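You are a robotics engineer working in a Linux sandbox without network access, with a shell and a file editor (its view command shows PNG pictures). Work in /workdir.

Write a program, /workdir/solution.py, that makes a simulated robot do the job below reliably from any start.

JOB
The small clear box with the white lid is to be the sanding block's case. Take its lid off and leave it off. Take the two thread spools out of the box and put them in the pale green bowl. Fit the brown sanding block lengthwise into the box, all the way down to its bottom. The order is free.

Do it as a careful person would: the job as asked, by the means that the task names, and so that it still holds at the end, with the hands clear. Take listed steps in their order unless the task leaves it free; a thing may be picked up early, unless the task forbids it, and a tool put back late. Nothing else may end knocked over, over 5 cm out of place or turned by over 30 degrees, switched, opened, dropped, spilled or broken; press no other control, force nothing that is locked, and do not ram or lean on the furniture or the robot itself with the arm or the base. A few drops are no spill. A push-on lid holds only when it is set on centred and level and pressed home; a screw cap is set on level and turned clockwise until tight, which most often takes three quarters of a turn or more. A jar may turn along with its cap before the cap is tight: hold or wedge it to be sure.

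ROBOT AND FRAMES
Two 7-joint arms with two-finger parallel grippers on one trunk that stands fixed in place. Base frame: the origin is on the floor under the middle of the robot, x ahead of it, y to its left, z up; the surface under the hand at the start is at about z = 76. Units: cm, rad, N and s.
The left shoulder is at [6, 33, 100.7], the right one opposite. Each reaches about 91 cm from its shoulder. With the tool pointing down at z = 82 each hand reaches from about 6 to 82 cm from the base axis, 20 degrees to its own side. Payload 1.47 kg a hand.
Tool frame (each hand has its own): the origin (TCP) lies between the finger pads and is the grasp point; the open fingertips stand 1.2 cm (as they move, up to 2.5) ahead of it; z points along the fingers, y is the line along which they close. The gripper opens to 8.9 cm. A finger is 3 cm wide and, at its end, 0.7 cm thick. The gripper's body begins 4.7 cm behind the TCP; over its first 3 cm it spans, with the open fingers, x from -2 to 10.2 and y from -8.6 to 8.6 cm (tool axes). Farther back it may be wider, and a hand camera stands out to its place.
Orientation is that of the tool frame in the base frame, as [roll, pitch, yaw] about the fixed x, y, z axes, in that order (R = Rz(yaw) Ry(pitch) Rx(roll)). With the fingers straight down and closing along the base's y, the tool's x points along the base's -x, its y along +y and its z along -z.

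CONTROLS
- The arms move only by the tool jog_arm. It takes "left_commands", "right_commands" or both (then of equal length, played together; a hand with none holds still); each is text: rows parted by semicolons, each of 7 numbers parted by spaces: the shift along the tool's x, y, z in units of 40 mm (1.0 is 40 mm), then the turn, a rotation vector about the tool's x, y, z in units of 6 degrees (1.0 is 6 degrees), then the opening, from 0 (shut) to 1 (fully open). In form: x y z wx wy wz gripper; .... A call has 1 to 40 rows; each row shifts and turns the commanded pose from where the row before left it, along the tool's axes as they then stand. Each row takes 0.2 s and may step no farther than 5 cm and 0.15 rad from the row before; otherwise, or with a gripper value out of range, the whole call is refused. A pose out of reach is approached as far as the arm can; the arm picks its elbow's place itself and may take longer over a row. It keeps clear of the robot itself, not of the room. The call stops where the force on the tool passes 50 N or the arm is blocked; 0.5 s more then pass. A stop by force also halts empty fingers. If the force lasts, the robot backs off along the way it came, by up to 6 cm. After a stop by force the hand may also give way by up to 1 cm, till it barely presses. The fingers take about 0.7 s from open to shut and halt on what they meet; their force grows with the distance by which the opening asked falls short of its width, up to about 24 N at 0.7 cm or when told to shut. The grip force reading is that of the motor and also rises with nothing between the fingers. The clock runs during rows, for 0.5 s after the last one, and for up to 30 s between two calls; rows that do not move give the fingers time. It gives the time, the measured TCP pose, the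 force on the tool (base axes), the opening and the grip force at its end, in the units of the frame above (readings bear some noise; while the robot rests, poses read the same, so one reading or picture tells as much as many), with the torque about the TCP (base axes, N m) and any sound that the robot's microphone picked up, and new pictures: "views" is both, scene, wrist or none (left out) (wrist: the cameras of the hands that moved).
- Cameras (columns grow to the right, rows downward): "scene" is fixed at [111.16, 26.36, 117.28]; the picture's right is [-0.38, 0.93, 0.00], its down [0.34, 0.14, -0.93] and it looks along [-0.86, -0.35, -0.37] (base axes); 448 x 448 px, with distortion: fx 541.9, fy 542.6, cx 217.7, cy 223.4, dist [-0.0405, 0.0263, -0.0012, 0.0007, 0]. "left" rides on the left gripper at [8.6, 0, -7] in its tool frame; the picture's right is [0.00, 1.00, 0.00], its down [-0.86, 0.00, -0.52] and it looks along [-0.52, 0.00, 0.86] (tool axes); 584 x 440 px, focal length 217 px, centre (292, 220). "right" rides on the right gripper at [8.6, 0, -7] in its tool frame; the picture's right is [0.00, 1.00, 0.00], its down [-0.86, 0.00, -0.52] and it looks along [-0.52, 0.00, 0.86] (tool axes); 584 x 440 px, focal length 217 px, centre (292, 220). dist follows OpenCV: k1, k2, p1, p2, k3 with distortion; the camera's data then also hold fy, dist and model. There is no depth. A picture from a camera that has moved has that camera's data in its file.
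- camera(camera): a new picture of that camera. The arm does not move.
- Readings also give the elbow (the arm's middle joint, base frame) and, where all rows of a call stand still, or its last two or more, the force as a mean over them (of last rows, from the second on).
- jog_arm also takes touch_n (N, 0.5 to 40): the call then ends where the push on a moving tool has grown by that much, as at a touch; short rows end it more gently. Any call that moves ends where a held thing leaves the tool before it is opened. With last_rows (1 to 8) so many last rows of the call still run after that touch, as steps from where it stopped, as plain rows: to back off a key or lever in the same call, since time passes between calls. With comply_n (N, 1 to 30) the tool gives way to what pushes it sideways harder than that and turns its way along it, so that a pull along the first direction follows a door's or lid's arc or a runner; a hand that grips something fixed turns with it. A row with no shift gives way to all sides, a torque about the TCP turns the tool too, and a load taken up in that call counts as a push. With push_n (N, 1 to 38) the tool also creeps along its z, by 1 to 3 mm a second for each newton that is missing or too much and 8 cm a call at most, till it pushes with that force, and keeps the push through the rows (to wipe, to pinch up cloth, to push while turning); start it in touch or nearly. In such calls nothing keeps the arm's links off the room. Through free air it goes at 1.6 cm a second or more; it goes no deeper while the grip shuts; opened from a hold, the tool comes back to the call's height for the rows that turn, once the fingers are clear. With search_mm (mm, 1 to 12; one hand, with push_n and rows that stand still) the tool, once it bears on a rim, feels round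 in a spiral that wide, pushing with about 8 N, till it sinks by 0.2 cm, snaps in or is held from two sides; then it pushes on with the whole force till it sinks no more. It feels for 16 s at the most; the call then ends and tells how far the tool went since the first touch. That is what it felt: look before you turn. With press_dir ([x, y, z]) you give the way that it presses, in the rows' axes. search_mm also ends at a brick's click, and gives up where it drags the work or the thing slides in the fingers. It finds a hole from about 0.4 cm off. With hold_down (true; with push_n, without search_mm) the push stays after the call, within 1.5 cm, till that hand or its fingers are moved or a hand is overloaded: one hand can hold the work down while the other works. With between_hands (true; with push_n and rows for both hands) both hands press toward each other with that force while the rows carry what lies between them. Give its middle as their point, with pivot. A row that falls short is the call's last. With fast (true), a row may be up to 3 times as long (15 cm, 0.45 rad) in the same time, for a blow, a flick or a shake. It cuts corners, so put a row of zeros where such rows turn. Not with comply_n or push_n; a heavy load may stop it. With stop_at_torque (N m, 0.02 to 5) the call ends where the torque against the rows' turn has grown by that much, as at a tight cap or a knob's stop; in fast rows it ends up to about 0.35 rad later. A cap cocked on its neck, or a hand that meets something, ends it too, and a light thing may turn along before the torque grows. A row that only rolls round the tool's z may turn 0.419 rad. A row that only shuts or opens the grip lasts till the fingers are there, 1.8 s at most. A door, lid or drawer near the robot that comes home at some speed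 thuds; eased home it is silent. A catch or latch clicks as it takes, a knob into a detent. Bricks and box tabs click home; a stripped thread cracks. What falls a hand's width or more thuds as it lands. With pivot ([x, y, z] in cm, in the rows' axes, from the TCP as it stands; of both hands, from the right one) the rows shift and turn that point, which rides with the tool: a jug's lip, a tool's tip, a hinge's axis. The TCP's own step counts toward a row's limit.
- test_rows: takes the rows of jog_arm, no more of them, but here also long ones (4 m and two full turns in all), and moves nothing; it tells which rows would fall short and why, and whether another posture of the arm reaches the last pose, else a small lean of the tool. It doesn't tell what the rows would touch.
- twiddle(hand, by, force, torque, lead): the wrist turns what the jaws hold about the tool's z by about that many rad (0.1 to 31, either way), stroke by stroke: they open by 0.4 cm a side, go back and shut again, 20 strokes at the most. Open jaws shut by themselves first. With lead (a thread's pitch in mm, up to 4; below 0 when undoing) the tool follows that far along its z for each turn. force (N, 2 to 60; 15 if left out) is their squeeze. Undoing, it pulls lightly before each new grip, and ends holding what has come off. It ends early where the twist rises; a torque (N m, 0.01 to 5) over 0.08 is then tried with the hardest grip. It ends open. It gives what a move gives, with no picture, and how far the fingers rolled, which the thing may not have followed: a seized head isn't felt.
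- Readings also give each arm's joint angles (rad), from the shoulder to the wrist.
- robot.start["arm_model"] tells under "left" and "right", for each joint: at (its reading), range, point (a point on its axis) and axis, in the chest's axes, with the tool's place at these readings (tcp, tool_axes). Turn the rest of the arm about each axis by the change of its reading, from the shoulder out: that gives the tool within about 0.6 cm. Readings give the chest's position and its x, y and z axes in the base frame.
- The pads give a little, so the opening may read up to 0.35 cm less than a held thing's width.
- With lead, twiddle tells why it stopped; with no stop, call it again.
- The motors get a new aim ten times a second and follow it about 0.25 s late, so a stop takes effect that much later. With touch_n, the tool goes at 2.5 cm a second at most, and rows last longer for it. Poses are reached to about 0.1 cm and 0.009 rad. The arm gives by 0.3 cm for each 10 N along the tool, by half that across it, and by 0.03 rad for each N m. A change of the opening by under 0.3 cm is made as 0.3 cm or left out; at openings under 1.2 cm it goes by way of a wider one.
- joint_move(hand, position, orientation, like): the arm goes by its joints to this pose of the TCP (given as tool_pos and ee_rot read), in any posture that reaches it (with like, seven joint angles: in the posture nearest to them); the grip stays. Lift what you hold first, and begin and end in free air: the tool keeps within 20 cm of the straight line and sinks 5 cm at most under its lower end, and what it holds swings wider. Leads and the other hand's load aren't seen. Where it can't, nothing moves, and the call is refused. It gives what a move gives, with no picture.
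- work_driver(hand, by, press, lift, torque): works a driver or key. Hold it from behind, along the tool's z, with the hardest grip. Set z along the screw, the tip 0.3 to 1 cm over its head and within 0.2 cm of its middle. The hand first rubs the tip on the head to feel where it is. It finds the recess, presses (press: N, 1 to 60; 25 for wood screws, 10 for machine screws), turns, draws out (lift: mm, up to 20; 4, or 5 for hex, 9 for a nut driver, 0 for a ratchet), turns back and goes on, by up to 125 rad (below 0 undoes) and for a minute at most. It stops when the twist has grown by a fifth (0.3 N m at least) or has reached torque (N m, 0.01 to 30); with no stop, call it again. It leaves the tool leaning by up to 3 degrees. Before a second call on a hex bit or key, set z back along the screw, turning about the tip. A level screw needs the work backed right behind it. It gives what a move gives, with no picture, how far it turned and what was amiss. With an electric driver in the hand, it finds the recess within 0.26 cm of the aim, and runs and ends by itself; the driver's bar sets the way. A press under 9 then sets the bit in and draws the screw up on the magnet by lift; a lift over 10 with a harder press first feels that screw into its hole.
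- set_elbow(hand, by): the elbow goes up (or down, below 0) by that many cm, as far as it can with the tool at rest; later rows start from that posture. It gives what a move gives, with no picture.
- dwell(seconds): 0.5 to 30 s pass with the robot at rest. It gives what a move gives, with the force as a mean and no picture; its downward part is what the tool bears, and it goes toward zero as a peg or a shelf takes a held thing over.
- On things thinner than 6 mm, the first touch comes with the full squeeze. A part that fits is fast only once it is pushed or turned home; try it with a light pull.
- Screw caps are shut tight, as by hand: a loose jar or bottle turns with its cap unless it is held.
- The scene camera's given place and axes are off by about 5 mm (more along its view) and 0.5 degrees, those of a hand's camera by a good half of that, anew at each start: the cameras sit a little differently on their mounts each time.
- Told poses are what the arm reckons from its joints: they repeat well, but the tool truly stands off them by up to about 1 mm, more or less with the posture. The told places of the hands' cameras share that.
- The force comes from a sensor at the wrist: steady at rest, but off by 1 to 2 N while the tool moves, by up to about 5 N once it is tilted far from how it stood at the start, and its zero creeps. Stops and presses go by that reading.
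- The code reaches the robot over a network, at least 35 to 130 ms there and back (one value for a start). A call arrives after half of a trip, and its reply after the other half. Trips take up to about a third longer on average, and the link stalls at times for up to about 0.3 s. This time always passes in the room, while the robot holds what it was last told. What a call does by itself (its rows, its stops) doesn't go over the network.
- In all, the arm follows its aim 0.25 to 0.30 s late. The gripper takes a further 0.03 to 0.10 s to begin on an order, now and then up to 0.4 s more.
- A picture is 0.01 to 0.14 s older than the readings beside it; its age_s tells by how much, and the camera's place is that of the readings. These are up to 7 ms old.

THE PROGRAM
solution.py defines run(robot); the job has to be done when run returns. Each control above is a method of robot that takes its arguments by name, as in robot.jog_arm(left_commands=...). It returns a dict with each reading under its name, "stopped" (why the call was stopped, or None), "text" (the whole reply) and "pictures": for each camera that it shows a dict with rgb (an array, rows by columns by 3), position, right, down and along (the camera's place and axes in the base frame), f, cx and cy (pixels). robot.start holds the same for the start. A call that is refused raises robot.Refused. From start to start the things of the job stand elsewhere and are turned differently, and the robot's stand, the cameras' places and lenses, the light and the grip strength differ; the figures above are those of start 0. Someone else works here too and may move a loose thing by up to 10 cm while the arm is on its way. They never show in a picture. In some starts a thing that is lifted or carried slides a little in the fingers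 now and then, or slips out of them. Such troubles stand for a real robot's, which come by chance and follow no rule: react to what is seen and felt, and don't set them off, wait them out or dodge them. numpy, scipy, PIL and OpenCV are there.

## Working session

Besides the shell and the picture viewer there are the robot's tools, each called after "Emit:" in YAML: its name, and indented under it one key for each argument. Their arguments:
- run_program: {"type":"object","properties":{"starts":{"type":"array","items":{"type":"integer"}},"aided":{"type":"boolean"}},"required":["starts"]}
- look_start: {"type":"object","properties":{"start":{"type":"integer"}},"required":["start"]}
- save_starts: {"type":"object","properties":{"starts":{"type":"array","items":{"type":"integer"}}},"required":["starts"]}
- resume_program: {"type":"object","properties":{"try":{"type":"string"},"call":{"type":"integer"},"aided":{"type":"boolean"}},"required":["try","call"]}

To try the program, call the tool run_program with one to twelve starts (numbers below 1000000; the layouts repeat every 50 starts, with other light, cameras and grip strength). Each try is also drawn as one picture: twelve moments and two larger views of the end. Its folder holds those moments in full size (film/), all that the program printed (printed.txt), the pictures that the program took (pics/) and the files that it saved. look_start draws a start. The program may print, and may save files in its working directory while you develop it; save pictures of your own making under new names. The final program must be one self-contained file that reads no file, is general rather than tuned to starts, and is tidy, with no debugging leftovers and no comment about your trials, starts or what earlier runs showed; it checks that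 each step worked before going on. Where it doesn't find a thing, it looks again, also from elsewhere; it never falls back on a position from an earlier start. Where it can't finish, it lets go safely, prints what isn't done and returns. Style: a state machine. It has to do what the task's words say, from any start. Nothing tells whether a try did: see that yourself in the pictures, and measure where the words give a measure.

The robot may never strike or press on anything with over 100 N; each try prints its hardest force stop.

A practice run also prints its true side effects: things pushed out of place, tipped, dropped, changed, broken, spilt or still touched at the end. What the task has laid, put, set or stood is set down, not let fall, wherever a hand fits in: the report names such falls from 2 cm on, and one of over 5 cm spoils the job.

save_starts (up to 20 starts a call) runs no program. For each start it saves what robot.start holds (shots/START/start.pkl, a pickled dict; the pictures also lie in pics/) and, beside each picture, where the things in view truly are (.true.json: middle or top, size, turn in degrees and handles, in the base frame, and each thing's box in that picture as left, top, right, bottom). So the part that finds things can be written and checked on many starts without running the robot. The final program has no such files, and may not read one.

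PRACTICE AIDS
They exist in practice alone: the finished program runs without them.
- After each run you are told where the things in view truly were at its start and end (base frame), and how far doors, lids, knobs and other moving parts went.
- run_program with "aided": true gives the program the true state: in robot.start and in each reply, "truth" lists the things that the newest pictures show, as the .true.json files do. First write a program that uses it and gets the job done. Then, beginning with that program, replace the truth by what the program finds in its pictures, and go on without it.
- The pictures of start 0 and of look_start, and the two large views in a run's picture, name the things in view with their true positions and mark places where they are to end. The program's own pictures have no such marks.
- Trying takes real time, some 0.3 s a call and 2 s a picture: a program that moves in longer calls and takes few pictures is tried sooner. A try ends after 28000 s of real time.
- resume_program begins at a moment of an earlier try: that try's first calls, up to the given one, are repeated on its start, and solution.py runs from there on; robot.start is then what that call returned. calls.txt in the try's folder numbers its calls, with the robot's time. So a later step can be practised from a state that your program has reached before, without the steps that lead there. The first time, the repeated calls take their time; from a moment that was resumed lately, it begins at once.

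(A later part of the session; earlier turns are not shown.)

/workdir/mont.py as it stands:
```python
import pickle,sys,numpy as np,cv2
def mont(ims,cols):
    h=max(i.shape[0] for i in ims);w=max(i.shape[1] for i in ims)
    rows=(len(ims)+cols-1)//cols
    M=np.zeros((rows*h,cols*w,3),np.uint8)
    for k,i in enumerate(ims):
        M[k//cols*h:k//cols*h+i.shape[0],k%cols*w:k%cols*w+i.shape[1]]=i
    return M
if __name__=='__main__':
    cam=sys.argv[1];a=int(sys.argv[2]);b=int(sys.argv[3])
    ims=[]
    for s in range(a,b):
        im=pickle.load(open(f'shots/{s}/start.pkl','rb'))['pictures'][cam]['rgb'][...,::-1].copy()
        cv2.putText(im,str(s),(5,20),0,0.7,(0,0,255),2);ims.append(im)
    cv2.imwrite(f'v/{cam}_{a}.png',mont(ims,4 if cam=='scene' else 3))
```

View /workdir/v/scene_0.png

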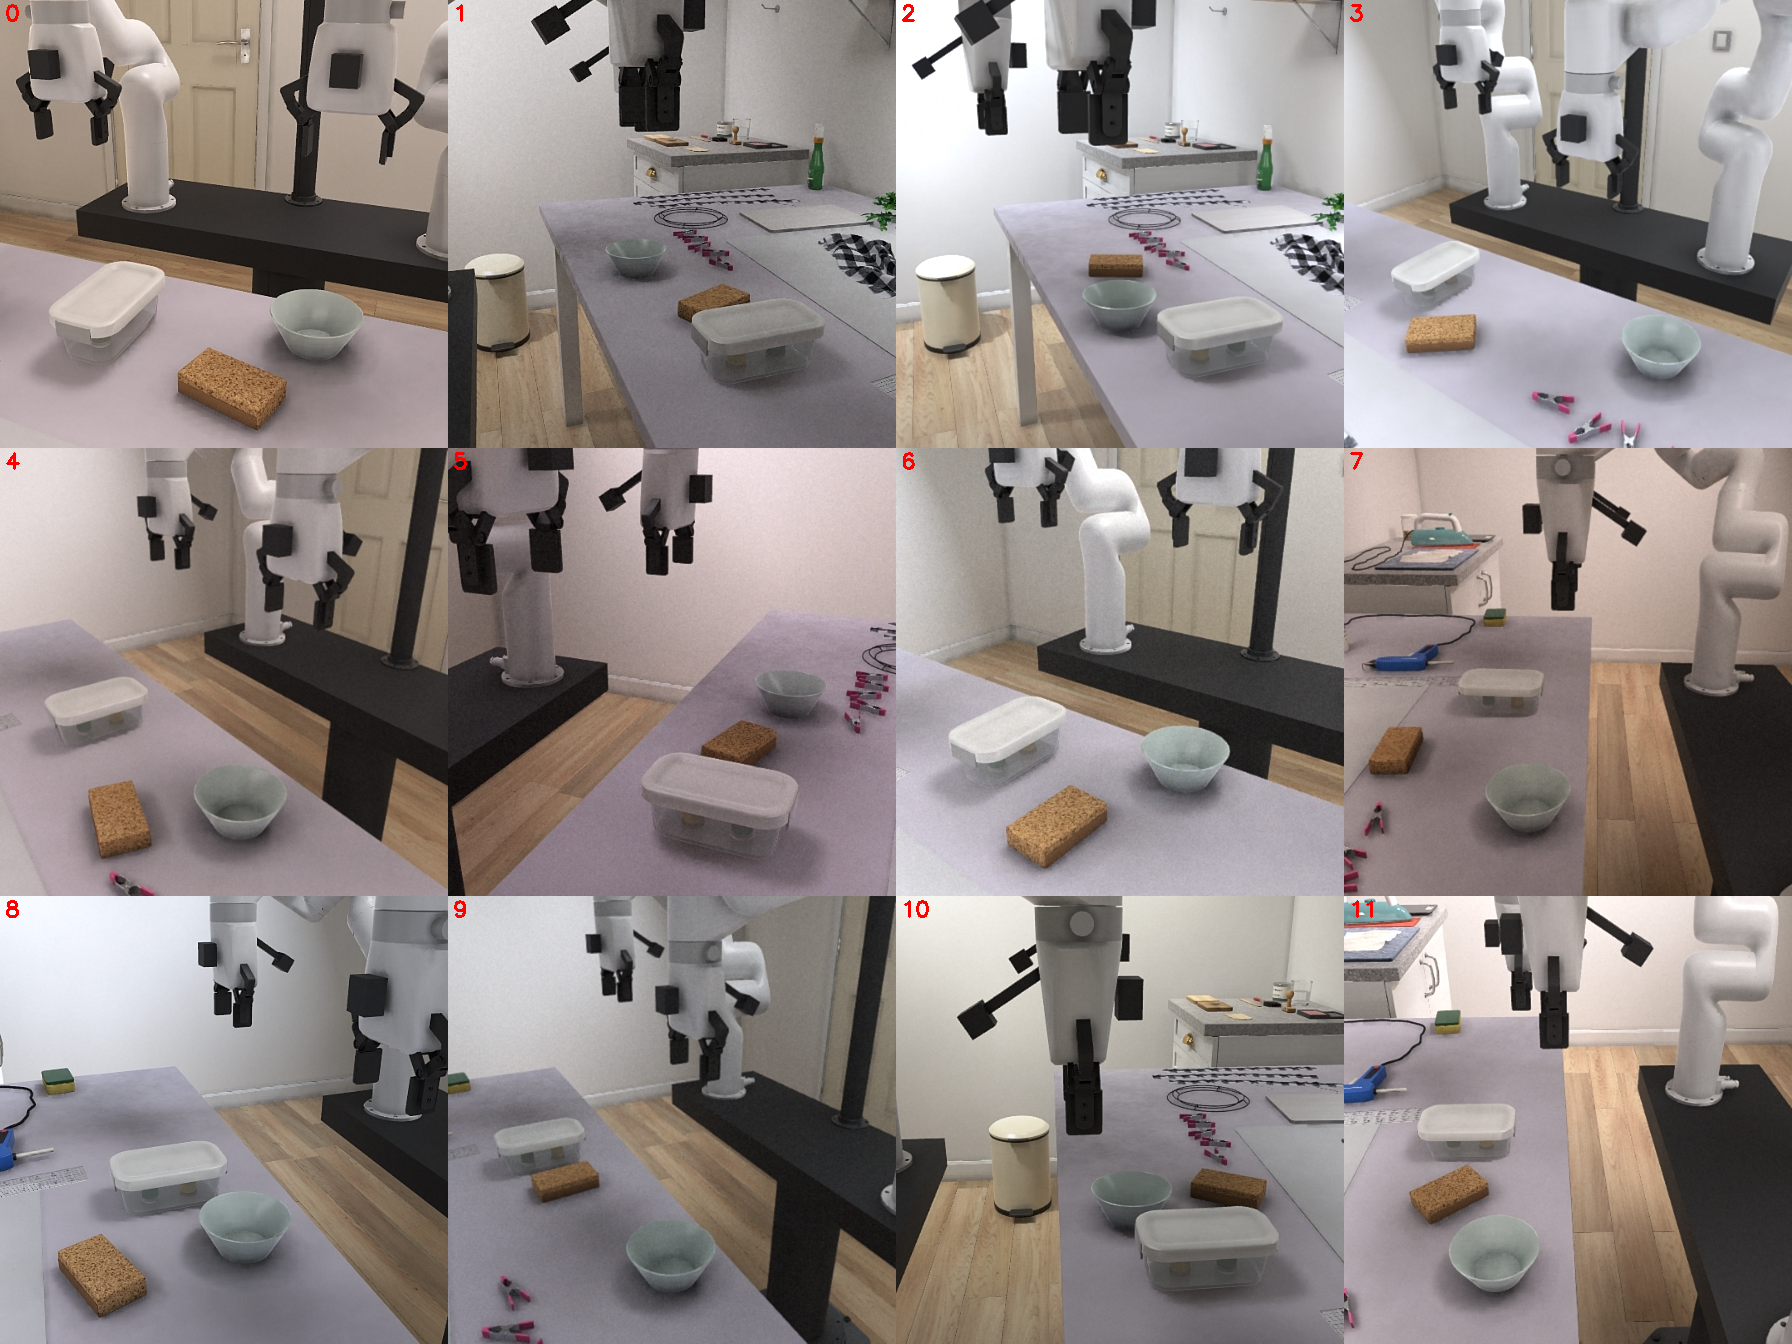

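View /workdir/v/right_0.png

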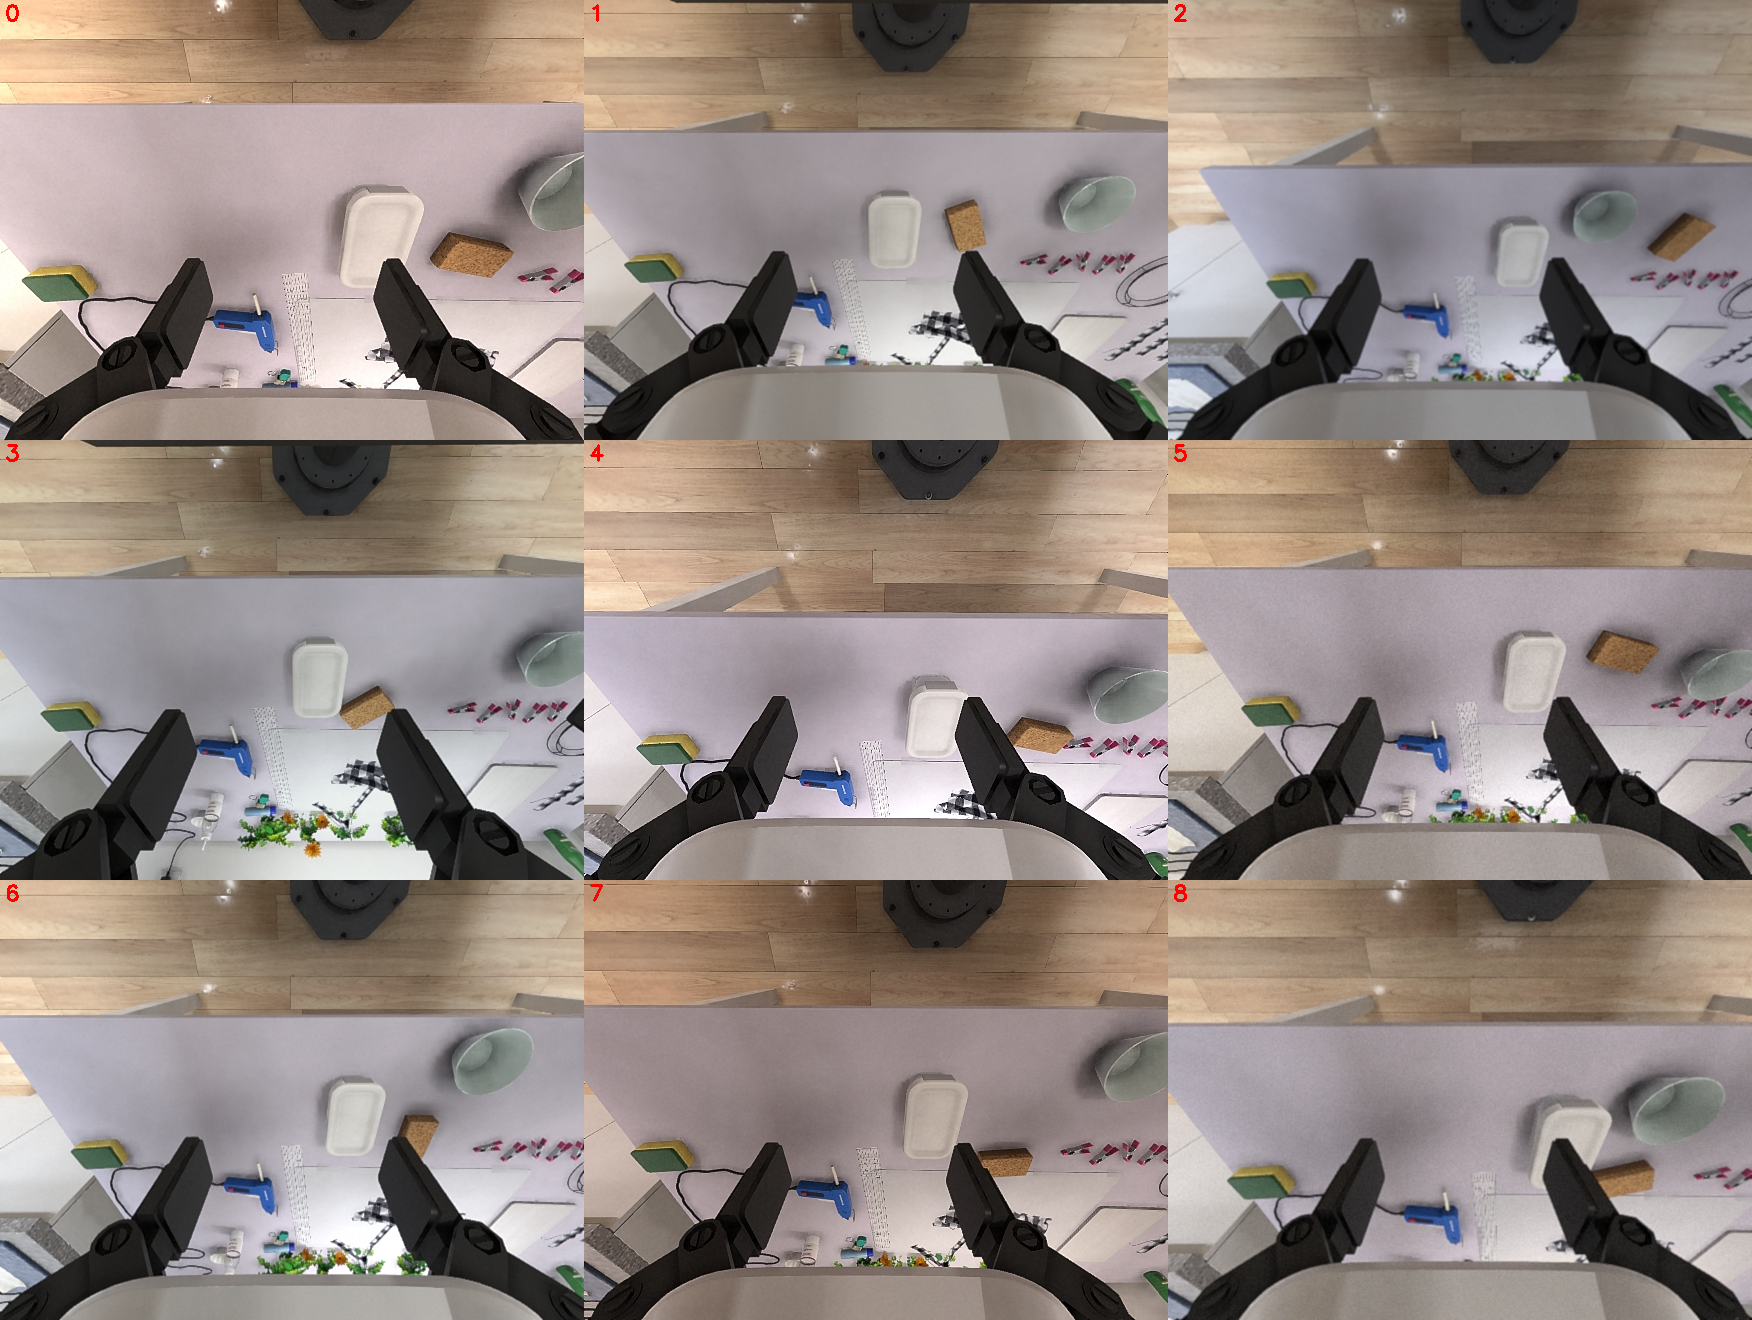

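```bash
cd /workdir; cat > z1.py <<'E'
import pickle,json,numpy as np,cv2
from mont import mont
ims=[]
for s in [0,5,10,13,17,19,37,38,32]:
    im=pickle.load(open(f'shots/{s}/start.pkl','rb'))['pictures']['scene']['rgb'][...,::-1]
    t=json.load(open(f'shots/{s}/pics/000_scene.true.json'))['things']
    b=[o for o in t if o['name']=='lid'][0]['box']
    cx,cy=(b[0]+b[2])//2,(b[1]+b[3])//2+15
    c=cv2.getRectSubPix(im.copy(),(200,150),(cx,cy))
    ims.append(cv2.resize(c,None,fx=3,fy=3,interpolation=cv2.INTER_CUBIC))
cv2.imwrite('v/z.png',mont(ims,3))
from scipy.spatial.transform import Rotation as Ro
for s in range(40):
    d=pickle.load(open(f'shots/{s}/start.pkl','rb'))
    o=[]
    for h in('left','right'):
        R=Ro.from_euler('xyz',d[h+'_ee_rot']).as_matrix();p=d['pictures'][h]
        o.append((np.round(R.T@(p['position']-d[h+'_tool_pos']),1).tolist(),np.round(R.T@p['along'],2).tolist(),p['f'],p['rgb'].shape[:2],p.get('dist')))
    print(s,o,d['pictures']['scene'].get('model'),d['left_finger_gap'])
E
python3 z1.py
```

```text
0 [([8.7, 0.0, -7.0], [-0.52, 0.0, 0.86], 217.3, (440, 584), None), ([8.6, 0.1, -6.9], [-0.52, 0.0, 0.86], 217.3, (440, 584), None)] radial 8.87
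1 [([8.5, -0.1, -7.0], [-0.52, 0.0, 0.86], 217.3, (440, 584), None), ([8.7, -0.0, -6.9], [-0.52, -0.0, 0.86], 217.3, (440, 584), None)] radial 8.88
2 [([8.5, 0.0, -7.0], [-0.52, -0.0, 0.86], 217.3, (440, 584), None), ([8.6, -0.1, -6.9], [-0.52, -0.0, 0.86], 217.3, (440, 584), None)] radial 8.87
3 [([8.7, -0.1, -7.0], [-0.52, 0.0, 0.86], 217.3, (440, 584), None), ([8.6, 0.1, -6.9], [-0.52, 0.0, 0.86], 217.3, (440, 584), None)] radial 8.88
4 [([8.6, -0.1, -7.0], [-0.52, -0.0, 0.86], 217.3, (440, 584), None), ([8.7, 0.0, -6.9], [-0.52, -0.0, 0.86], 217.3, (440, 584), None)] radial 8.87
5 [([8.6, 0.1, -7.0], [-0.52, 0.0, 0.86], 217.3, (440, 584), None), ([8.6, -0.0, -6.9], [-0.52, 0.0, 0.86], 217.3, (440, 584), None)] radial 8.89
6 [([8.6, 0.1, -7.0], [-0.52, 0.0, 0.86], 217.3, (440, 584), None), ([8.6, -0.0, -6.9], [-0.52, -0.0, 0.86], 217.3, (440, 584), None)] radial 8.88
7 [([8.7, -0.0, -7.0], [-0.52, 0.0, 0.86], 217.3, (440, 584), None), ([8.6, 0.0, -6.9], [-0.52, -0.0, 0.86], 217.3, (440, 584), None)] radial 8.88
8 [([8.6, -0.0, -7.0], [-0.52, 0.0, 0.86], 217.3, (440, 584), None), ([8.7, -0.0, -6.9], [-0.52, 0.0, 0.86], 217.3, (440, 584), None)] radial 8.88
9 [([8.6, -0.1, -7.0], [-0.52, 0.0, 0.86], 217.3, (440, 584), None), ([8.7, 0.0, -6.9], [-0.52, 0.0, 0.86], 217.3, (440, 584), None)] radial 8.88
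10 [([8.5, 0.1, -7.0], [-0.52, -0.0, 0.86], 217.3, (440, 584), None), ([8.6, -0.1, -6.9], [-0.52, 0.0, 0.86], 217.3, (440, 584), None)] radial 8.89
11 [([8.5, 0.0, -7.0], [-0.52, 0.0, 0.86], 217.3, (440, 584), None), ([8.6, -0.0, -6.9], [-0.52, -0.0, 0.86], 217.3, (440, 584), None)] radial 8.87
12 [([8.8, -0.0, -6.9], [-0.52, -0.0, 0.86], 217.3, (440, 584), None), ([8.6, 0.1, -6.9], [-0.52, 0.0, 0.86], 217.3, (440, 584), None)] radial 8.9
13 [([8.6, 0.1, -7.0], [-0.52, 0.0, 0.86], 217.3, (440, 584), None), ([8.6, -0.1, -6.9], [-0.52, 0.0, 0.86], 217.3, (440, 584), None)] radial 8.88
14 [([8.5, 0.1, -7.0], [-0.52, -0.0, 0.86], 217.3, (440, 584), None), ([8.6, -0.0, -6.8], [-0.52, -0.0, 0.86], 217.3, (440, 584), None)] radial 8.88
15 [([8.6, 0.1, -7.0], [-0.52, 0.0, 0.86], 217.3, (440, 584), None), ([8.6, -0.0, -6.9], [-0.52, -0.0, 0.86], 217.3, (440, 584), None)] radial 8.88
16 [([8.5, -0.0, -7.0], [-0.52, 0.0, 0.86], 217.3, (440, 584), None), ([8.6, -0.1, -6.9], [-0.52, 0.0, 0.86], 217.3, (440, 584), None)] radial 8.88
17 [([8.7, 0.0, -7.0], [-0.52, -0.0, 0.85], 217.3, (440, 584), None), ([8.6, 0.1, -6.9], [-0.52, -0.0, 0.86], 217.3, (440, 584), None)] radial 8.88
18 [([8.6, 0.1, -7.0], [-0.52, -0.0, 0.86], 217.3, (440, 584), None), ([8.6, 0.0, -6.9], [-0.52, -0.0, 0.86], 217.3, (440, 584), None)] radial 8.89
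19 [([8.6, 0.1, -7.0], [-0.52, -0.0, 0.86], 217.3, (440, 584), None), ([8.6, -0.0, -6.9], [-0.52, 0.0, 0.86], 217.3, (440, 584), None)] radial 8.88
20 [([8.7, 0.1, -7.0], [-0.52, 0.0, 0.86], 217.3, (440, 584), None), ([8.6, 0.0, -6.9], [-0.52, 0.0, 0.86], 217.3, (440, 584), None)] radial 8.88
21 [([8.6, -0.1, -7.0], [-0.52, 0.0, 0.86], 217.3, (440, 584), None), ([8.7, 0.0, -6.9], [-0.52, -0.0, 0.86], 217.3, (440, 584), None)] radial 8.88
22 [([8.7, -0.1, -7.0], [-0.52, -0.0, 0.86], 217.3, (440, 584), None), ([8.7, 0.1, -6.9], [-0.52, 0.0, 0.86], 217.3, (440, 584), None)] radial 8.88
23 [([8.7, -0.1, -7.0], [-0.52, 0.0, 0.86], 217.3, (440, 584), None), ([8.7, 0.0, -6.9], [-0.52, 0.0, 0.86], 217.3, (440, 584), None)] radial 8.88
24 [([8.6, -0.0, -7.0], [-0.52, -0.0, 0.86], 217.3, (440, 584), None), ([8.6, -0.1, -6.9], [-0.52, 0.0, 0.86], 217.3, (440, 584), None)] radial 8.87
25 [([8.6, 0.1, -7.0], [-0.52, -0.0, 0.86], 217.3, (440, 584), None), ([8.6, -0.0, -6.9], [-0.52, -0.0, 0.86], 217.3, (440, 584), None)] radial 8.88
26 [([8.6, 0.1, -7.0], [-0.52, 0.0, 0.85], 217.3, (440, 584), None), ([8.6, 0.0, -6.9], [-0.52, -0.0, 0.86], 217.3, (440, 584), None)] radial 8.88
27 [([8.6, -0.1, -7.0], [-0.52, -0.0, 0.86], 217.3, (440, 584), None), ([8.7, 0.0, -6.9], [-0.52, -0.0, 0.86], 217.3, (440, 584), None)] radial 8.88
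28 [([8.5, -0.1, -7.0], [-0.52, 0.0, 0.86], 217.3, (440, 584), None), ([8.7, -0.1, -6.9], [-0.52, 0.0, 0.86], 217.3, (440, 584), None)] radial 8.88
29 [([8.6, -0.1, -7.0], [-0.52, 0.0, 0.86], 217.3, (440, 584), None), ([8.7, -0.0, -6.9], [-0.52, -0.0, 0.86], 217.3, (440, 584), None)] radial 8.89
30 [([8.7, -0.0, -7.0], [-0.52, 0.0, 0.86], 217.3, (440, 584), None), ([8.6, 0.0, -6.9], [-0.52, 0.0, 0.86], 217.3, (440, 584), None)] radial 8.89
31 [([8.6, 0.1, -7.0], [-0.52, -0.0, 0.86], 217.3, (440, 584), None), ([8.6, 0.0, -6.9], [-0.52, -0.0, 0.85], 217.3, (440, 584), None)] radial 8.88
32 [([8.6, 0.1, -7.0], [-0.52, 0.0, 0.86], 217.3, (440, 584), None), ([8.6, 0.0, -6.9], [-0.52, 0.0, 0.86], 217.3, (440, 584), None)] radial 8.88
33 [([8.6, 0.0, -7.0], [-0.52, -0.0, 0.86], 217.3, (440, 584), None), ([8.6, -0.1, -6.9], [-0.52, -0.0, 0.86], 217.3, (440, 584), None)] radial 8.88
34 [([8.6, -0.1, -7.0], [-0.52, 0.0, 0.86], 217.3, (440, 584), None), ([8.7, -0.0, -6.9], [-0.52, 0.0, 0.86], 217.3, (440, 584), None)] radial 8.88
35 [([8.7, 0.1, -7.0], [-0.52, -0.0, 0.86], 217.3, (440, 584), None), ([8.6, 0.0, -6.9], [-0.52, -0.0, 0.85], 217.3, (440, 584), None)] radial 8.9
36 [([8.7, -0.1, -7.0], [-0.52, 0.0, 0.86], 217.3, (440, 584), None), ([8.7, 0.1, -6.9], [-0.52, 0.0, 0.86], 217.3, (440, 584), None)] radial 8.87
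37 [([8.7, 0.1, -7.0], [-0.52, -0.0, 0.86], 217.3, (440, 584), None), ([8.6, 0.0, -6.9], [-0.52, 0.0, 0.86], 217.3, (440, 584), None)] radial 8.88
38 [([8.7, -0.0, -7.0], [-0.52, 0.0, 0.86], 217.3, (440, 584), None), ([8.6, 0.1, -6.9], [-0.51, 0.0, 0.86], 217.3, (440, 584), None)] radial 8.88
39 [([8.6, -0.1, -7.0], [-0.52, -0.0, 0.86], 217.3, (440, 584), None), ([8.6, -0.1, -6.9], [-0.52, -0.0, 0.86], 217.3, (440, 584), None)] radial 8.88
```

View /workdir/v/z.png

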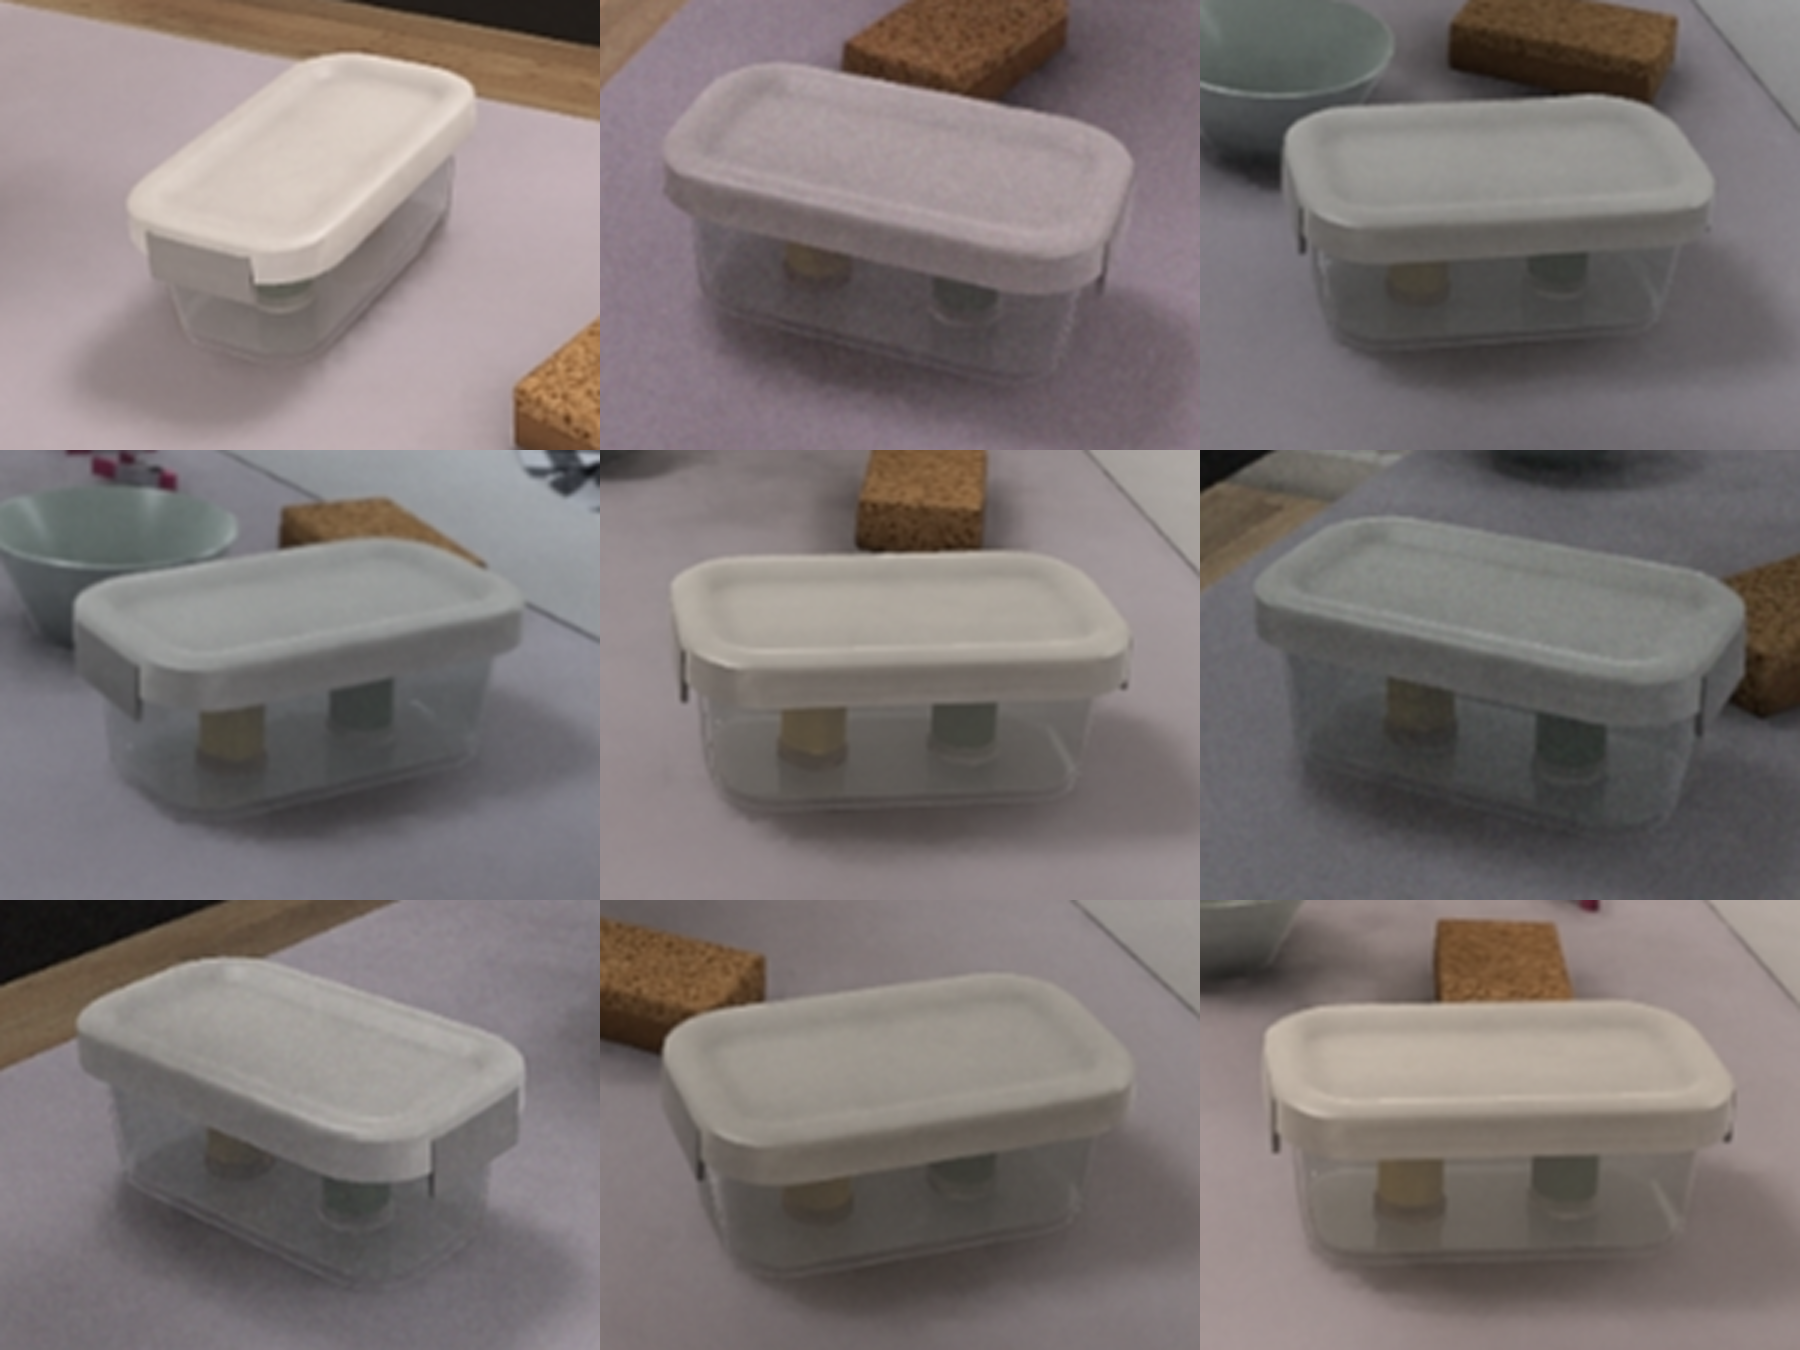

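```bash
cd /workdir; cat > lib0.py <<'E'
import numpy as np, cv2, pickle
from scipy.spatial.transform import Rotation as Ro
np.set_printoptions(precision=2, suppress=True)
DOWN = np.diag([-1.0, 1.0, -1.0])
def rz(a): return Ro.from_euler('z', a, degrees=True).as_matrix()
def rx(a): return Ro.from_euler('x', a, degrees=True).as_matrix()
def ry(a): return Ro.from_euler('y', a, degrees=True).as_matrix()
class Bot:
    def __init__(s, robot):
        s.r = robot; s.last = robot.start
        s.g = {h: min(1, robot.start[h+'_finger_gap']/8.88) for h in ('left', 'right')}
    def p(s, h): return np.array(s.last[h+'_tool_pos'], float)
    def R(s, h): return Ro.from_euler('xyz', s.last[h+'_ee_rot']).as_matrix()
    def F(s, h): return np.array(s.last[h+'_ft_force'], float)
    def gap(s, h): return s.last[h+'_finger_gap']
    def rows(s, h, p, R, g, n):
        p0, R0 = s.p(h), s.R(h)
        w = Ro.from_matrix(R0.T@R).as_rotvec()/n
        out = []
        for i in range(n):
            Ri = R0@Ro.from_rotvec(w*i).as_matrix()
            d = Ri.T@(p-p0)/n/4
            out.append(' '.join('%.5f' % v for v in [*d, *(w/np.radians(6)), g]))
        return ';'.join(out)
    def need(s, h, p, R, step):
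        a = np.linalg.norm(Ro.from_matrix(s.R(h).T@R).as_rotvec())
        return int(min(40, max(1, np.ceil(np.linalg.norm(p-s.p(h))/step), np.ceil(a/0.13))))
    def go(s, h, p=None, R=None, g=None, step=3.0, tag='', **kw):
        p = s.p(h) if p is None else np.array(p, float)
        R = s.R(h) if R is None else R
        if g is not None: s.g[h] = g
        s.last = s.r.jog_arm(**{h+'_commands': s.rows(h, p, R, s.g[h], s.need(h, p, R, step))}, **kw)
        s.say(h, tag)
        return s.last
    def both(s, pl, Rl, pr, Rr, step=3.0, tag='', **kw):
        pl, pr = np.array(pl, float), np.array(pr, float)
        n = max(s.need('left', pl, Rl, step), s.need('right', pr, Rr, step))
        s.last = s.r.jog_arm(left_commands=s.rows('left', pl, Rl, s.g['left'], n), right_commands=s.rows('right', pr, Rr, s.g['right'], n), **kw)
        s.say('left', tag); s.say('right', tag)
        return s.last
    def rel(s, h, d, n=1, tag='', **kw):
        v = s.R(h).T@np.array(d, float)/n/4
        s.last = s.r.jog_arm(**{h+'_commands': ';'.join(['%.5f %.5f %.5f 0 0 0 %.4f' % (*v, s.g[h])]*n)}, **kw)
        s.say(h, tag)
        return s.last
    def grip(s, h, g, n=3, tag='grip', **kw):
        s.g[h] = g
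        return s.rel(h, [0, 0, 0], n, tag, **kw)
    def say(s, h, tag):
        L = s.last
        extra = {k: v for k, v in L.items() if not k.startswith(('left_', 'right_', 'chest')) and k not in ('text', 'pictures', 'truth', 'clock', 'arm_model') and v}
        print('%6.1f %s %-10s' % (L['clock'], h[0], tag), s.p(h), 'F', s.F(h), 'T', np.array(L[h+'_wrist_torque']), 'gap', s.gap(h), L[h+'_finger_force'], extra or '')
    def pic(s, cam, name=None):
        r = s.r.camera(camera=cam)
        if 'truth' in r: s.truth = r['truth']
        return r['pictures'][cam]
def things(t, name):
    t = t['things'] if isinstance(t, dict) else t
    return [o for o in t if o['name'] == name]
def show(t):
    t = t['things'] if isinstance(t, dict) else t
    for o in t:
        if o['name'] in ('notions box', 'bead bowl', 'thread spool', 'sanding block', 'lid'):
            print('        ', o['name'], o['centre'], o['yaw'], o['tilt'], o['foot_top_z'])
E
cat > e1.py <<'E'
def run(robot):
    b = Bot(robot); h = 'right'
    print(robot.start['truth'])
    c = np.array(things(robot.start['truth'], 'lid')[0]['centre'])
    x, y = c[:2]
    b.go(h, [x+3, y, 92], DOWN, 1); b.pic(h)
    b.go(h, [x-6, y, 86], DOWN, 1); b.pic(h)
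    b.go(h, [x, y-12, 88], rz(90)@DOWN, 1); b.pic(h)
    b.go(h, [x, y-9, 79], rz(90)@DOWN, 1); b.pic(h)
    b.go(h, [x-7, y-9, 79], rz(90)@DOWN, 1); b.pic(h)
    b.go(h, [x-7, y-20, 80], DOWN, 1)
    for g in (1, 0.8, 0.7, 0.5, 0.3, 0.15, 0):
        b.grip(h, g)
        b.pic(h)
        b.go(h, [x-7, y-20, 76], DOWN, step=0.15, touch_n=3, tag='table')
        b.go(h, [x-7, y-20, 80], DOWN)
    print(b.last['text'])
    b.go(h, [x-7, y-20, 88], DOWN)
    for dx, dy in ((0, 0), (0, -2), (0, -2.6), (0, -3.2), (0, -4.2)):
        b.go(h, [x+dx, y+dy, 86.3], DOWN)
        b.go(h, [x+dx, y+dy, 83], DOWN, step=0.15, touch_n=3, tag='lid')
        b.go(h, [x+dx, y+dy, 86.3], DOWN)
    b.pic('scene'); show(b.truth)
E
cat lib0.py e1.py > solution.py
```

```text
(no output)
```

Emit:
run_program:
  starts: [17]
  aided: true

```text
start 17: the program ran to its end; ended at 78 s after 56 calls; force stops 0; side effects: none; picture: runs/003_start17/film.png
truly, at the start (base frame, cm): notions box middle [58.0, -5.0, 79.0], turned 0.0 degrees; thread spool middle [55.0, -5.0, 78.5], turned -90.0 degrees; bead bowl middle [46.8, 32.1, 78.6], turned -104.0 degrees; thread spool middle [61.0, -5.0, 78.5], turned -90.0 degrees; sanding block middle [65.5, 19.8, 77.5], turned -107.0 degrees; lid middle [58.0, -5.0, 81.9], turned 0.0 degrees; spring clamp middle [69.3, 30.5, 76.5], turned -75.0 degrees; fifth clamp jaw middle [70.5, 31.1, 76.5], turned to -0.0 degrees (shut 0.0, open 34.0); spring clamp middle [71.3, 37.0, 76.5], turned -24.0 degrees; fourth clamp jaw middle [71.5, 38.3, 76.5], turned to -0.0 degrees (shut 0.0, open 34.0); spring clamp middle [70.6, 42.3, 76.5], turned 22.0 degrees; third clamp jaw middle [69.8, 43.4, 76.5], turned to -0.0 degrees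 (shut 0.0, open 34.0); spring clamp middle [71.2, 47.9, 76.5], turned -12.0 degrees; second clamp jaw middle [71.2, 49.3, 76.5], turned to -0.0 degrees (shut 0.0, open 34.0); glue stick middle [77.3, -24.9, 77.4], slid to 0.0 (shut 0.0, open 6.0); spring clamp middle [71.0, 52.8, 76.5], turned 10.0 degrees
truly, at the end (base frame, cm): notions box middle [58.0, -5.0, 79.0], turned 0.0 degrees; thread spool middle [55.0, -5.0, 78.5], turned -90.0 degrees; bead bowl middle [46.8, 32.1, 78.6], turned -104.0 degrees; thread spool middle [61.0, -5.0, 78.5], turned -90.0 degrees; sanding block middle [65.5, 19.8, 77.5], turned -107.0 degrees; lid middle [58.0, -5.0, 81.9], turned 0.0 degrees; glue stick middle [77.3, -24.9, 77.4], slid to 0.0 (shut 0.0, open 6.0); glue gun middle [88.6, -28.2, 77.4], turned 6.0 degrees; spring clamp middle [69.3, 30.5, 76.5], turned -75.0 degrees; glue gun switch middle [82.4, -32.7, 78.9], slid to -0.0 (shut 0.0, open 0.6); fifth clamp jaw middle [70.5, 31.1, 76.5], turned to -0.0 degrees (shut 0.0, open 34.0); clear ruler middle [92.3, -14.7, 76.3], turned -85.0 degrees; spring clamp middle [71.3, 37.0, 76.5], turned -24.0 degrees; fourth clamp jaw middle [71.5, 38.3, 76.5], turned to -0.0 degrees (shut 0.0, open 34.0); spring clamp middle [70.6, 42.3, 76.5], turned 22.0 degrees; third clamp jaw middle [69.8, 43.4, 76.5], turned to -0.0 degrees (shut 0.0, open 34.0)
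truly, parts that move: fifth clamp jaw turns from 0 (shut) to 34 (open) degrees: -0 at the start, -0 to -0 on the way, -0 at the end; fourth clamp jaw turns from 0 (shut) to 34 (open) degrees: -0 at the start, -0 to -0 on the way, -0 at the end; third clamp jaw turns from 0 (shut) to 34 (open) degrees: -0 at the start, -0 to -0 on the way, -0 at the end; second clamp jaw turns from 0 (shut) to 34 (open) degrees: -0 at the start, -0 to -0 on the way, -0 at the end; glue stick slides from 0 (shut) to 60 (open) mm: 0 at the start, 0 to 0 on the way, 0 at the end; glue gun switch slides from 0 (shut) to 6 (open) mm: -0 at the start, -0 to -0 on the way, -0 at the end
the commanded pose now lies on the row's line, as far along as the tool got", "right joints allow a turn about the tool's z of": [5.585, -1.047], 'stopped in row 12 (right hand)': "the force on the tool changed by as much as was asked; the commanded pose now lies on the row's line, as far along as the tool got"}
  69.4 r            [57.99 -7.66 86.3 ] F [ 0.3  0.  -0.1] T [-0.01  0.01 -0.01] gap 0.0 19.3 {"right joints allow a turn about the tool's z of": [5.585, -1.047]}
  70.2 r            [58.   -8.16 86.33] F [-0.2  0.2 -0.2] T [-0.04 -0.04 -0.01] gap 0.0 18.6 {"right joints allow a turn about the tool's z of": [5.585, -1.047]}
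  73.0 r lid        [58.   -8.14 85.12] F [-0.6  0.5  0.2] T [-0.02 -0.06 -0.01] gap 0.0 18.9 {'stopped': "stopped in row 11 (right hand): the force on the tool changed by as much as was asked; the commanded pose now lies on the row's line, as far along as the tool got", "right joints allow a turn about the tool's z of": [5.585, -1.047], 'stopped in row 11 (right hand)': "the force on the tool changed by as much as was asked; the commanded pose now lies on the row's line, as far along as the tool got"}
  73.9 r            [58.01 -8.23 86.3 ] F [ 0.1  0.  -0.1] T [-0.02  0.01 -0.01] gap 0.0 18.2 {"right joints allow a turn about the tool's z of": [5.585, -1.047]}
  74.7 r            [57.97 -9.2  86.34] F [-0.2  0.1  0.3] T [-0.02 -0.04  0.  ] gap 0.0 18.8 {"right joints allow a turn about the tool's z of": [5.585, -1.047]}
  77.4 r lid        [58.   -9.17 85.19] F [0.1 0.2 0.6] T [-0.02 -0.02 -0.01] gap 0.0 18.5 {'stopped': "stopped in row 11 (right hand): the force on the tool changed by as much as was asked; the commanded pose now lies on the row's line, as far along as the tool got", "right joints allow a turn about the tool's z of": [5.585, -1.047], 'stopped in row 11 (right hand)': "the force on the tool changed by as much as was asked; the commanded pose now lies on the row's line, as far along as the tool got"}
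  78.2 r            [57.95 -9.24 86.24] F [-0.1  0.1 -0.2] T [-0.01 -0.03 -0.01] gap 0.0 19.0 {"right joints allow a turn about the tool's z of": [5.585, -1.047]}
         notions box [58.0, -5.0, 79.0] 0.0 0 [76.0, 82.1]
         thread spool [55.0, -5.0, 78.5] -90.0 0 [76.4, 80.7]
         bead bowl [46.8, 32.1, 78.6] -104.0 0 [76.0, 81.1]
         thread spool [61.0, -5.0, 78.5] -90.0 0 [76.4, 80.7]
         sanding block [65.5, 19.8, 77.5] -107.0 0 [76.0, 79.0]
         lid [58.0, -5.0, 81.9] 0.0 0 [81.1, 82.8]
```

```bash
cd /workdir; D=runs/003_start17; ls $D $D/pics; grep -v '^\[{' $D/printed.txt | sed 's/{.*//' | grep -v ' r            ' | head -80; python3 - <<'E'
import cv2,glob
from mont import mont
f=sorted(glob.glob('runs/003_start17/pics/*right.png'))[1:7]
cv2.imwrite('v/a.png',mont([cv2.imread(x) for x in f],3))
E
```

```text
runs/003_start17:
calls.txt
film
film.png
pics
printed.txt
solution.py

runs/003_start17/pics:
000_left.json
000_left.png
000_right.json
000_right.png
000_scene.json
000_scene.png
002_right.json
002_right.png
004_right.json
004_right.png
007_right.json
007_right.png
009_right.json
009_right.png
011_right.json
011_right.png
015_right.json
015_right.png
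020_right.json
020_right.png
025_right.json
025_right.png
030_right.json
030_right.png
035_right.json
035_right.png
040_right.json
040_right.png
045_right.json
045_right.png
069_scene.json
069_scene.png
  13.7 r grip       [ 50.99 -25.06  79.98] F [0.  0.1 0.1] T [-0.02  0.    0.  ] gap 8.88 0.0 
  18.5 r table      [ 51.   -25.06  77.21] F [0.  0.  0.3] T [0.   0.03 0.02] gap 8.88 0.1 
  20.7 r grip       [ 51.03 -25.    80.02] F [-0.1  0.1  0. ] T [-0.01 -0.01  0.  ] gap 7.1 0.1 
  24.8 r table      [ 51.06 -25.03  77.87] F [0.  0.  0.1] T [0.01 0.02 0.  ] gap 7.1 0.0 
  27.0 r grip       [ 50.94 -24.97  79.96] F [ 0.1 -0.2  0. ] T [0.03 0.01 0.  ] gap 6.2 0.0 
  30.7 r table      [ 50.95 -24.97  78.06] F [ 0.1 -0.1  0.4] T [-0.01  0.01 -0.01] gap 6.2 0.2 
  32.9 r grip       [ 50.98 -25.02  80.01] F [-0.1 -0.2 -0.2] T [ 0.04 -0.02 -0.01] gap 4.49 0.1 
  36.2 r table      [ 51.   -25.01  78.35] F [-0.3  0.1  0.5] T [-0.01 -0.03 -0.01] gap 4.49 0.1 
  38.4 r grip       [ 50.95 -25.02  79.98] F [ 0.3 -0.1 -0.2] T [0.01 0.04 0.  ] gap 2.67 0.1 
  41.5 r table      [ 51.02 -24.96  78.51] F [-0.2 -0.1  0.5] T [ 0.   -0.01 -0.01] gap 2.67 0.1 
  43.7 r grip       [ 50.99 -25.03  79.99] F [-0.1 -0.2 -0.2] T [ 0.02 -0.03 -0.01] gap 1.29 0.0 
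  46.7 r table      [ 50.99 -25.05  78.53] F [0.1 0.4 0.3] T [-0.05  0.03  0.  ] gap 1.29 0.1 
  48.9 r grip       [ 50.95 -24.96  80.04] F [-0.3 -0.2 -0.2] T [ 0.01 -0.06  0.  ] gap 0.0 18.3 
  52.0 r table      [ 50.96 -24.96  78.43] F [-0.5  0.1  0.7] T [-0.03 -0.05 -0.01] gap 0.0 19.2 
clock: 52.8
left_tool_pos: [44.81, 25.73, 100.52]
left_ee_rot: [3.141, 0.0, 3.142]
left_ft_force: [-0.4, -0.1, -0.2]
left_wrist_torque: [0.02, -0.05, 0.0]
left_finger_gap: 8.88
left_finger_force: 0.0
left_joint angles: [1.339, -0.536, -0.96, 2.192, -0.449, 1.306, -2.567]
left_elbow: [7.3, 45.99, 127.39]
right_tool_pos: [50.99, -25.09, 79.99]
right_ee_rot: [3.141, 0.002, -3.135]
right_ft_force: [-0.2, -0.2, -0.2]
right_wrist_torque: [0.0, -0.03, 0.0]
right_finger_gap: 0.0
right_finger_force: 18.0
right_joint angles: [-1.126, 1.59, 1.684, 2.169, -1.524, 1.674, -2.103]
right_elbow: [23.28, -57.23, 100.71]
right joints allow a turn about the tool's z of: [5.061, -0.873]
chest position: [-0.01, -0.0, 100.7]
chest axes: [[1.0, 0.0, 0.0001], [0.0, 1.0, 0.0], [-0.0001, 0.0, 1.0]]
  59.1 r lid        [58.07 -5.04 84.81] F [0.  0.  0.9] T [ 0.01 -0.01 -0.02] gap 0.0 16.7 
  63.8 r lid        [58.02 -6.99 84.83] F [0.2 0.3 0.9] T [-0.05  0.   -0.01] gap 0.0 17.4 
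  68.6 r lid        [57.97 -7.57 84.83] F [-0.3  0.   0.3] T [-0.02 -0.07 -0.01] gap 0.0 17.6 
  73.0 r lid        [58.   -8.14 85.12] F [-0.6  0.5  0.2] T [-0.02 -0.06 -0.01] gap 0.0 18.9 
  77.4 r lid        [58.   -9.17 85.19] F [0.1 0.2 0.6] T [-0.02 -0.02 -0.01] gap 0.0 18.5 
         notions box [58.0, -5.0, 79.0] 0.0 0 [76.0, 82.1]
         thread spool [55.0, -5.0, 78.5] -90.0 0 [76.4, 80.7]
         bead bowl [46.8, 32.1, 78.6] -104.0 0 [76.0, 81.1]
         thread spool [61.0, -5.0, 78.5] -90.0 0 [76.4, 80.7]
         sanding block [65.5, 19.8, 77.5] -107.0 0 [76.0, 79.0]
         lid [58.0, -5.0, 81.9] 0.0 0 [81.1, 82.8]
```

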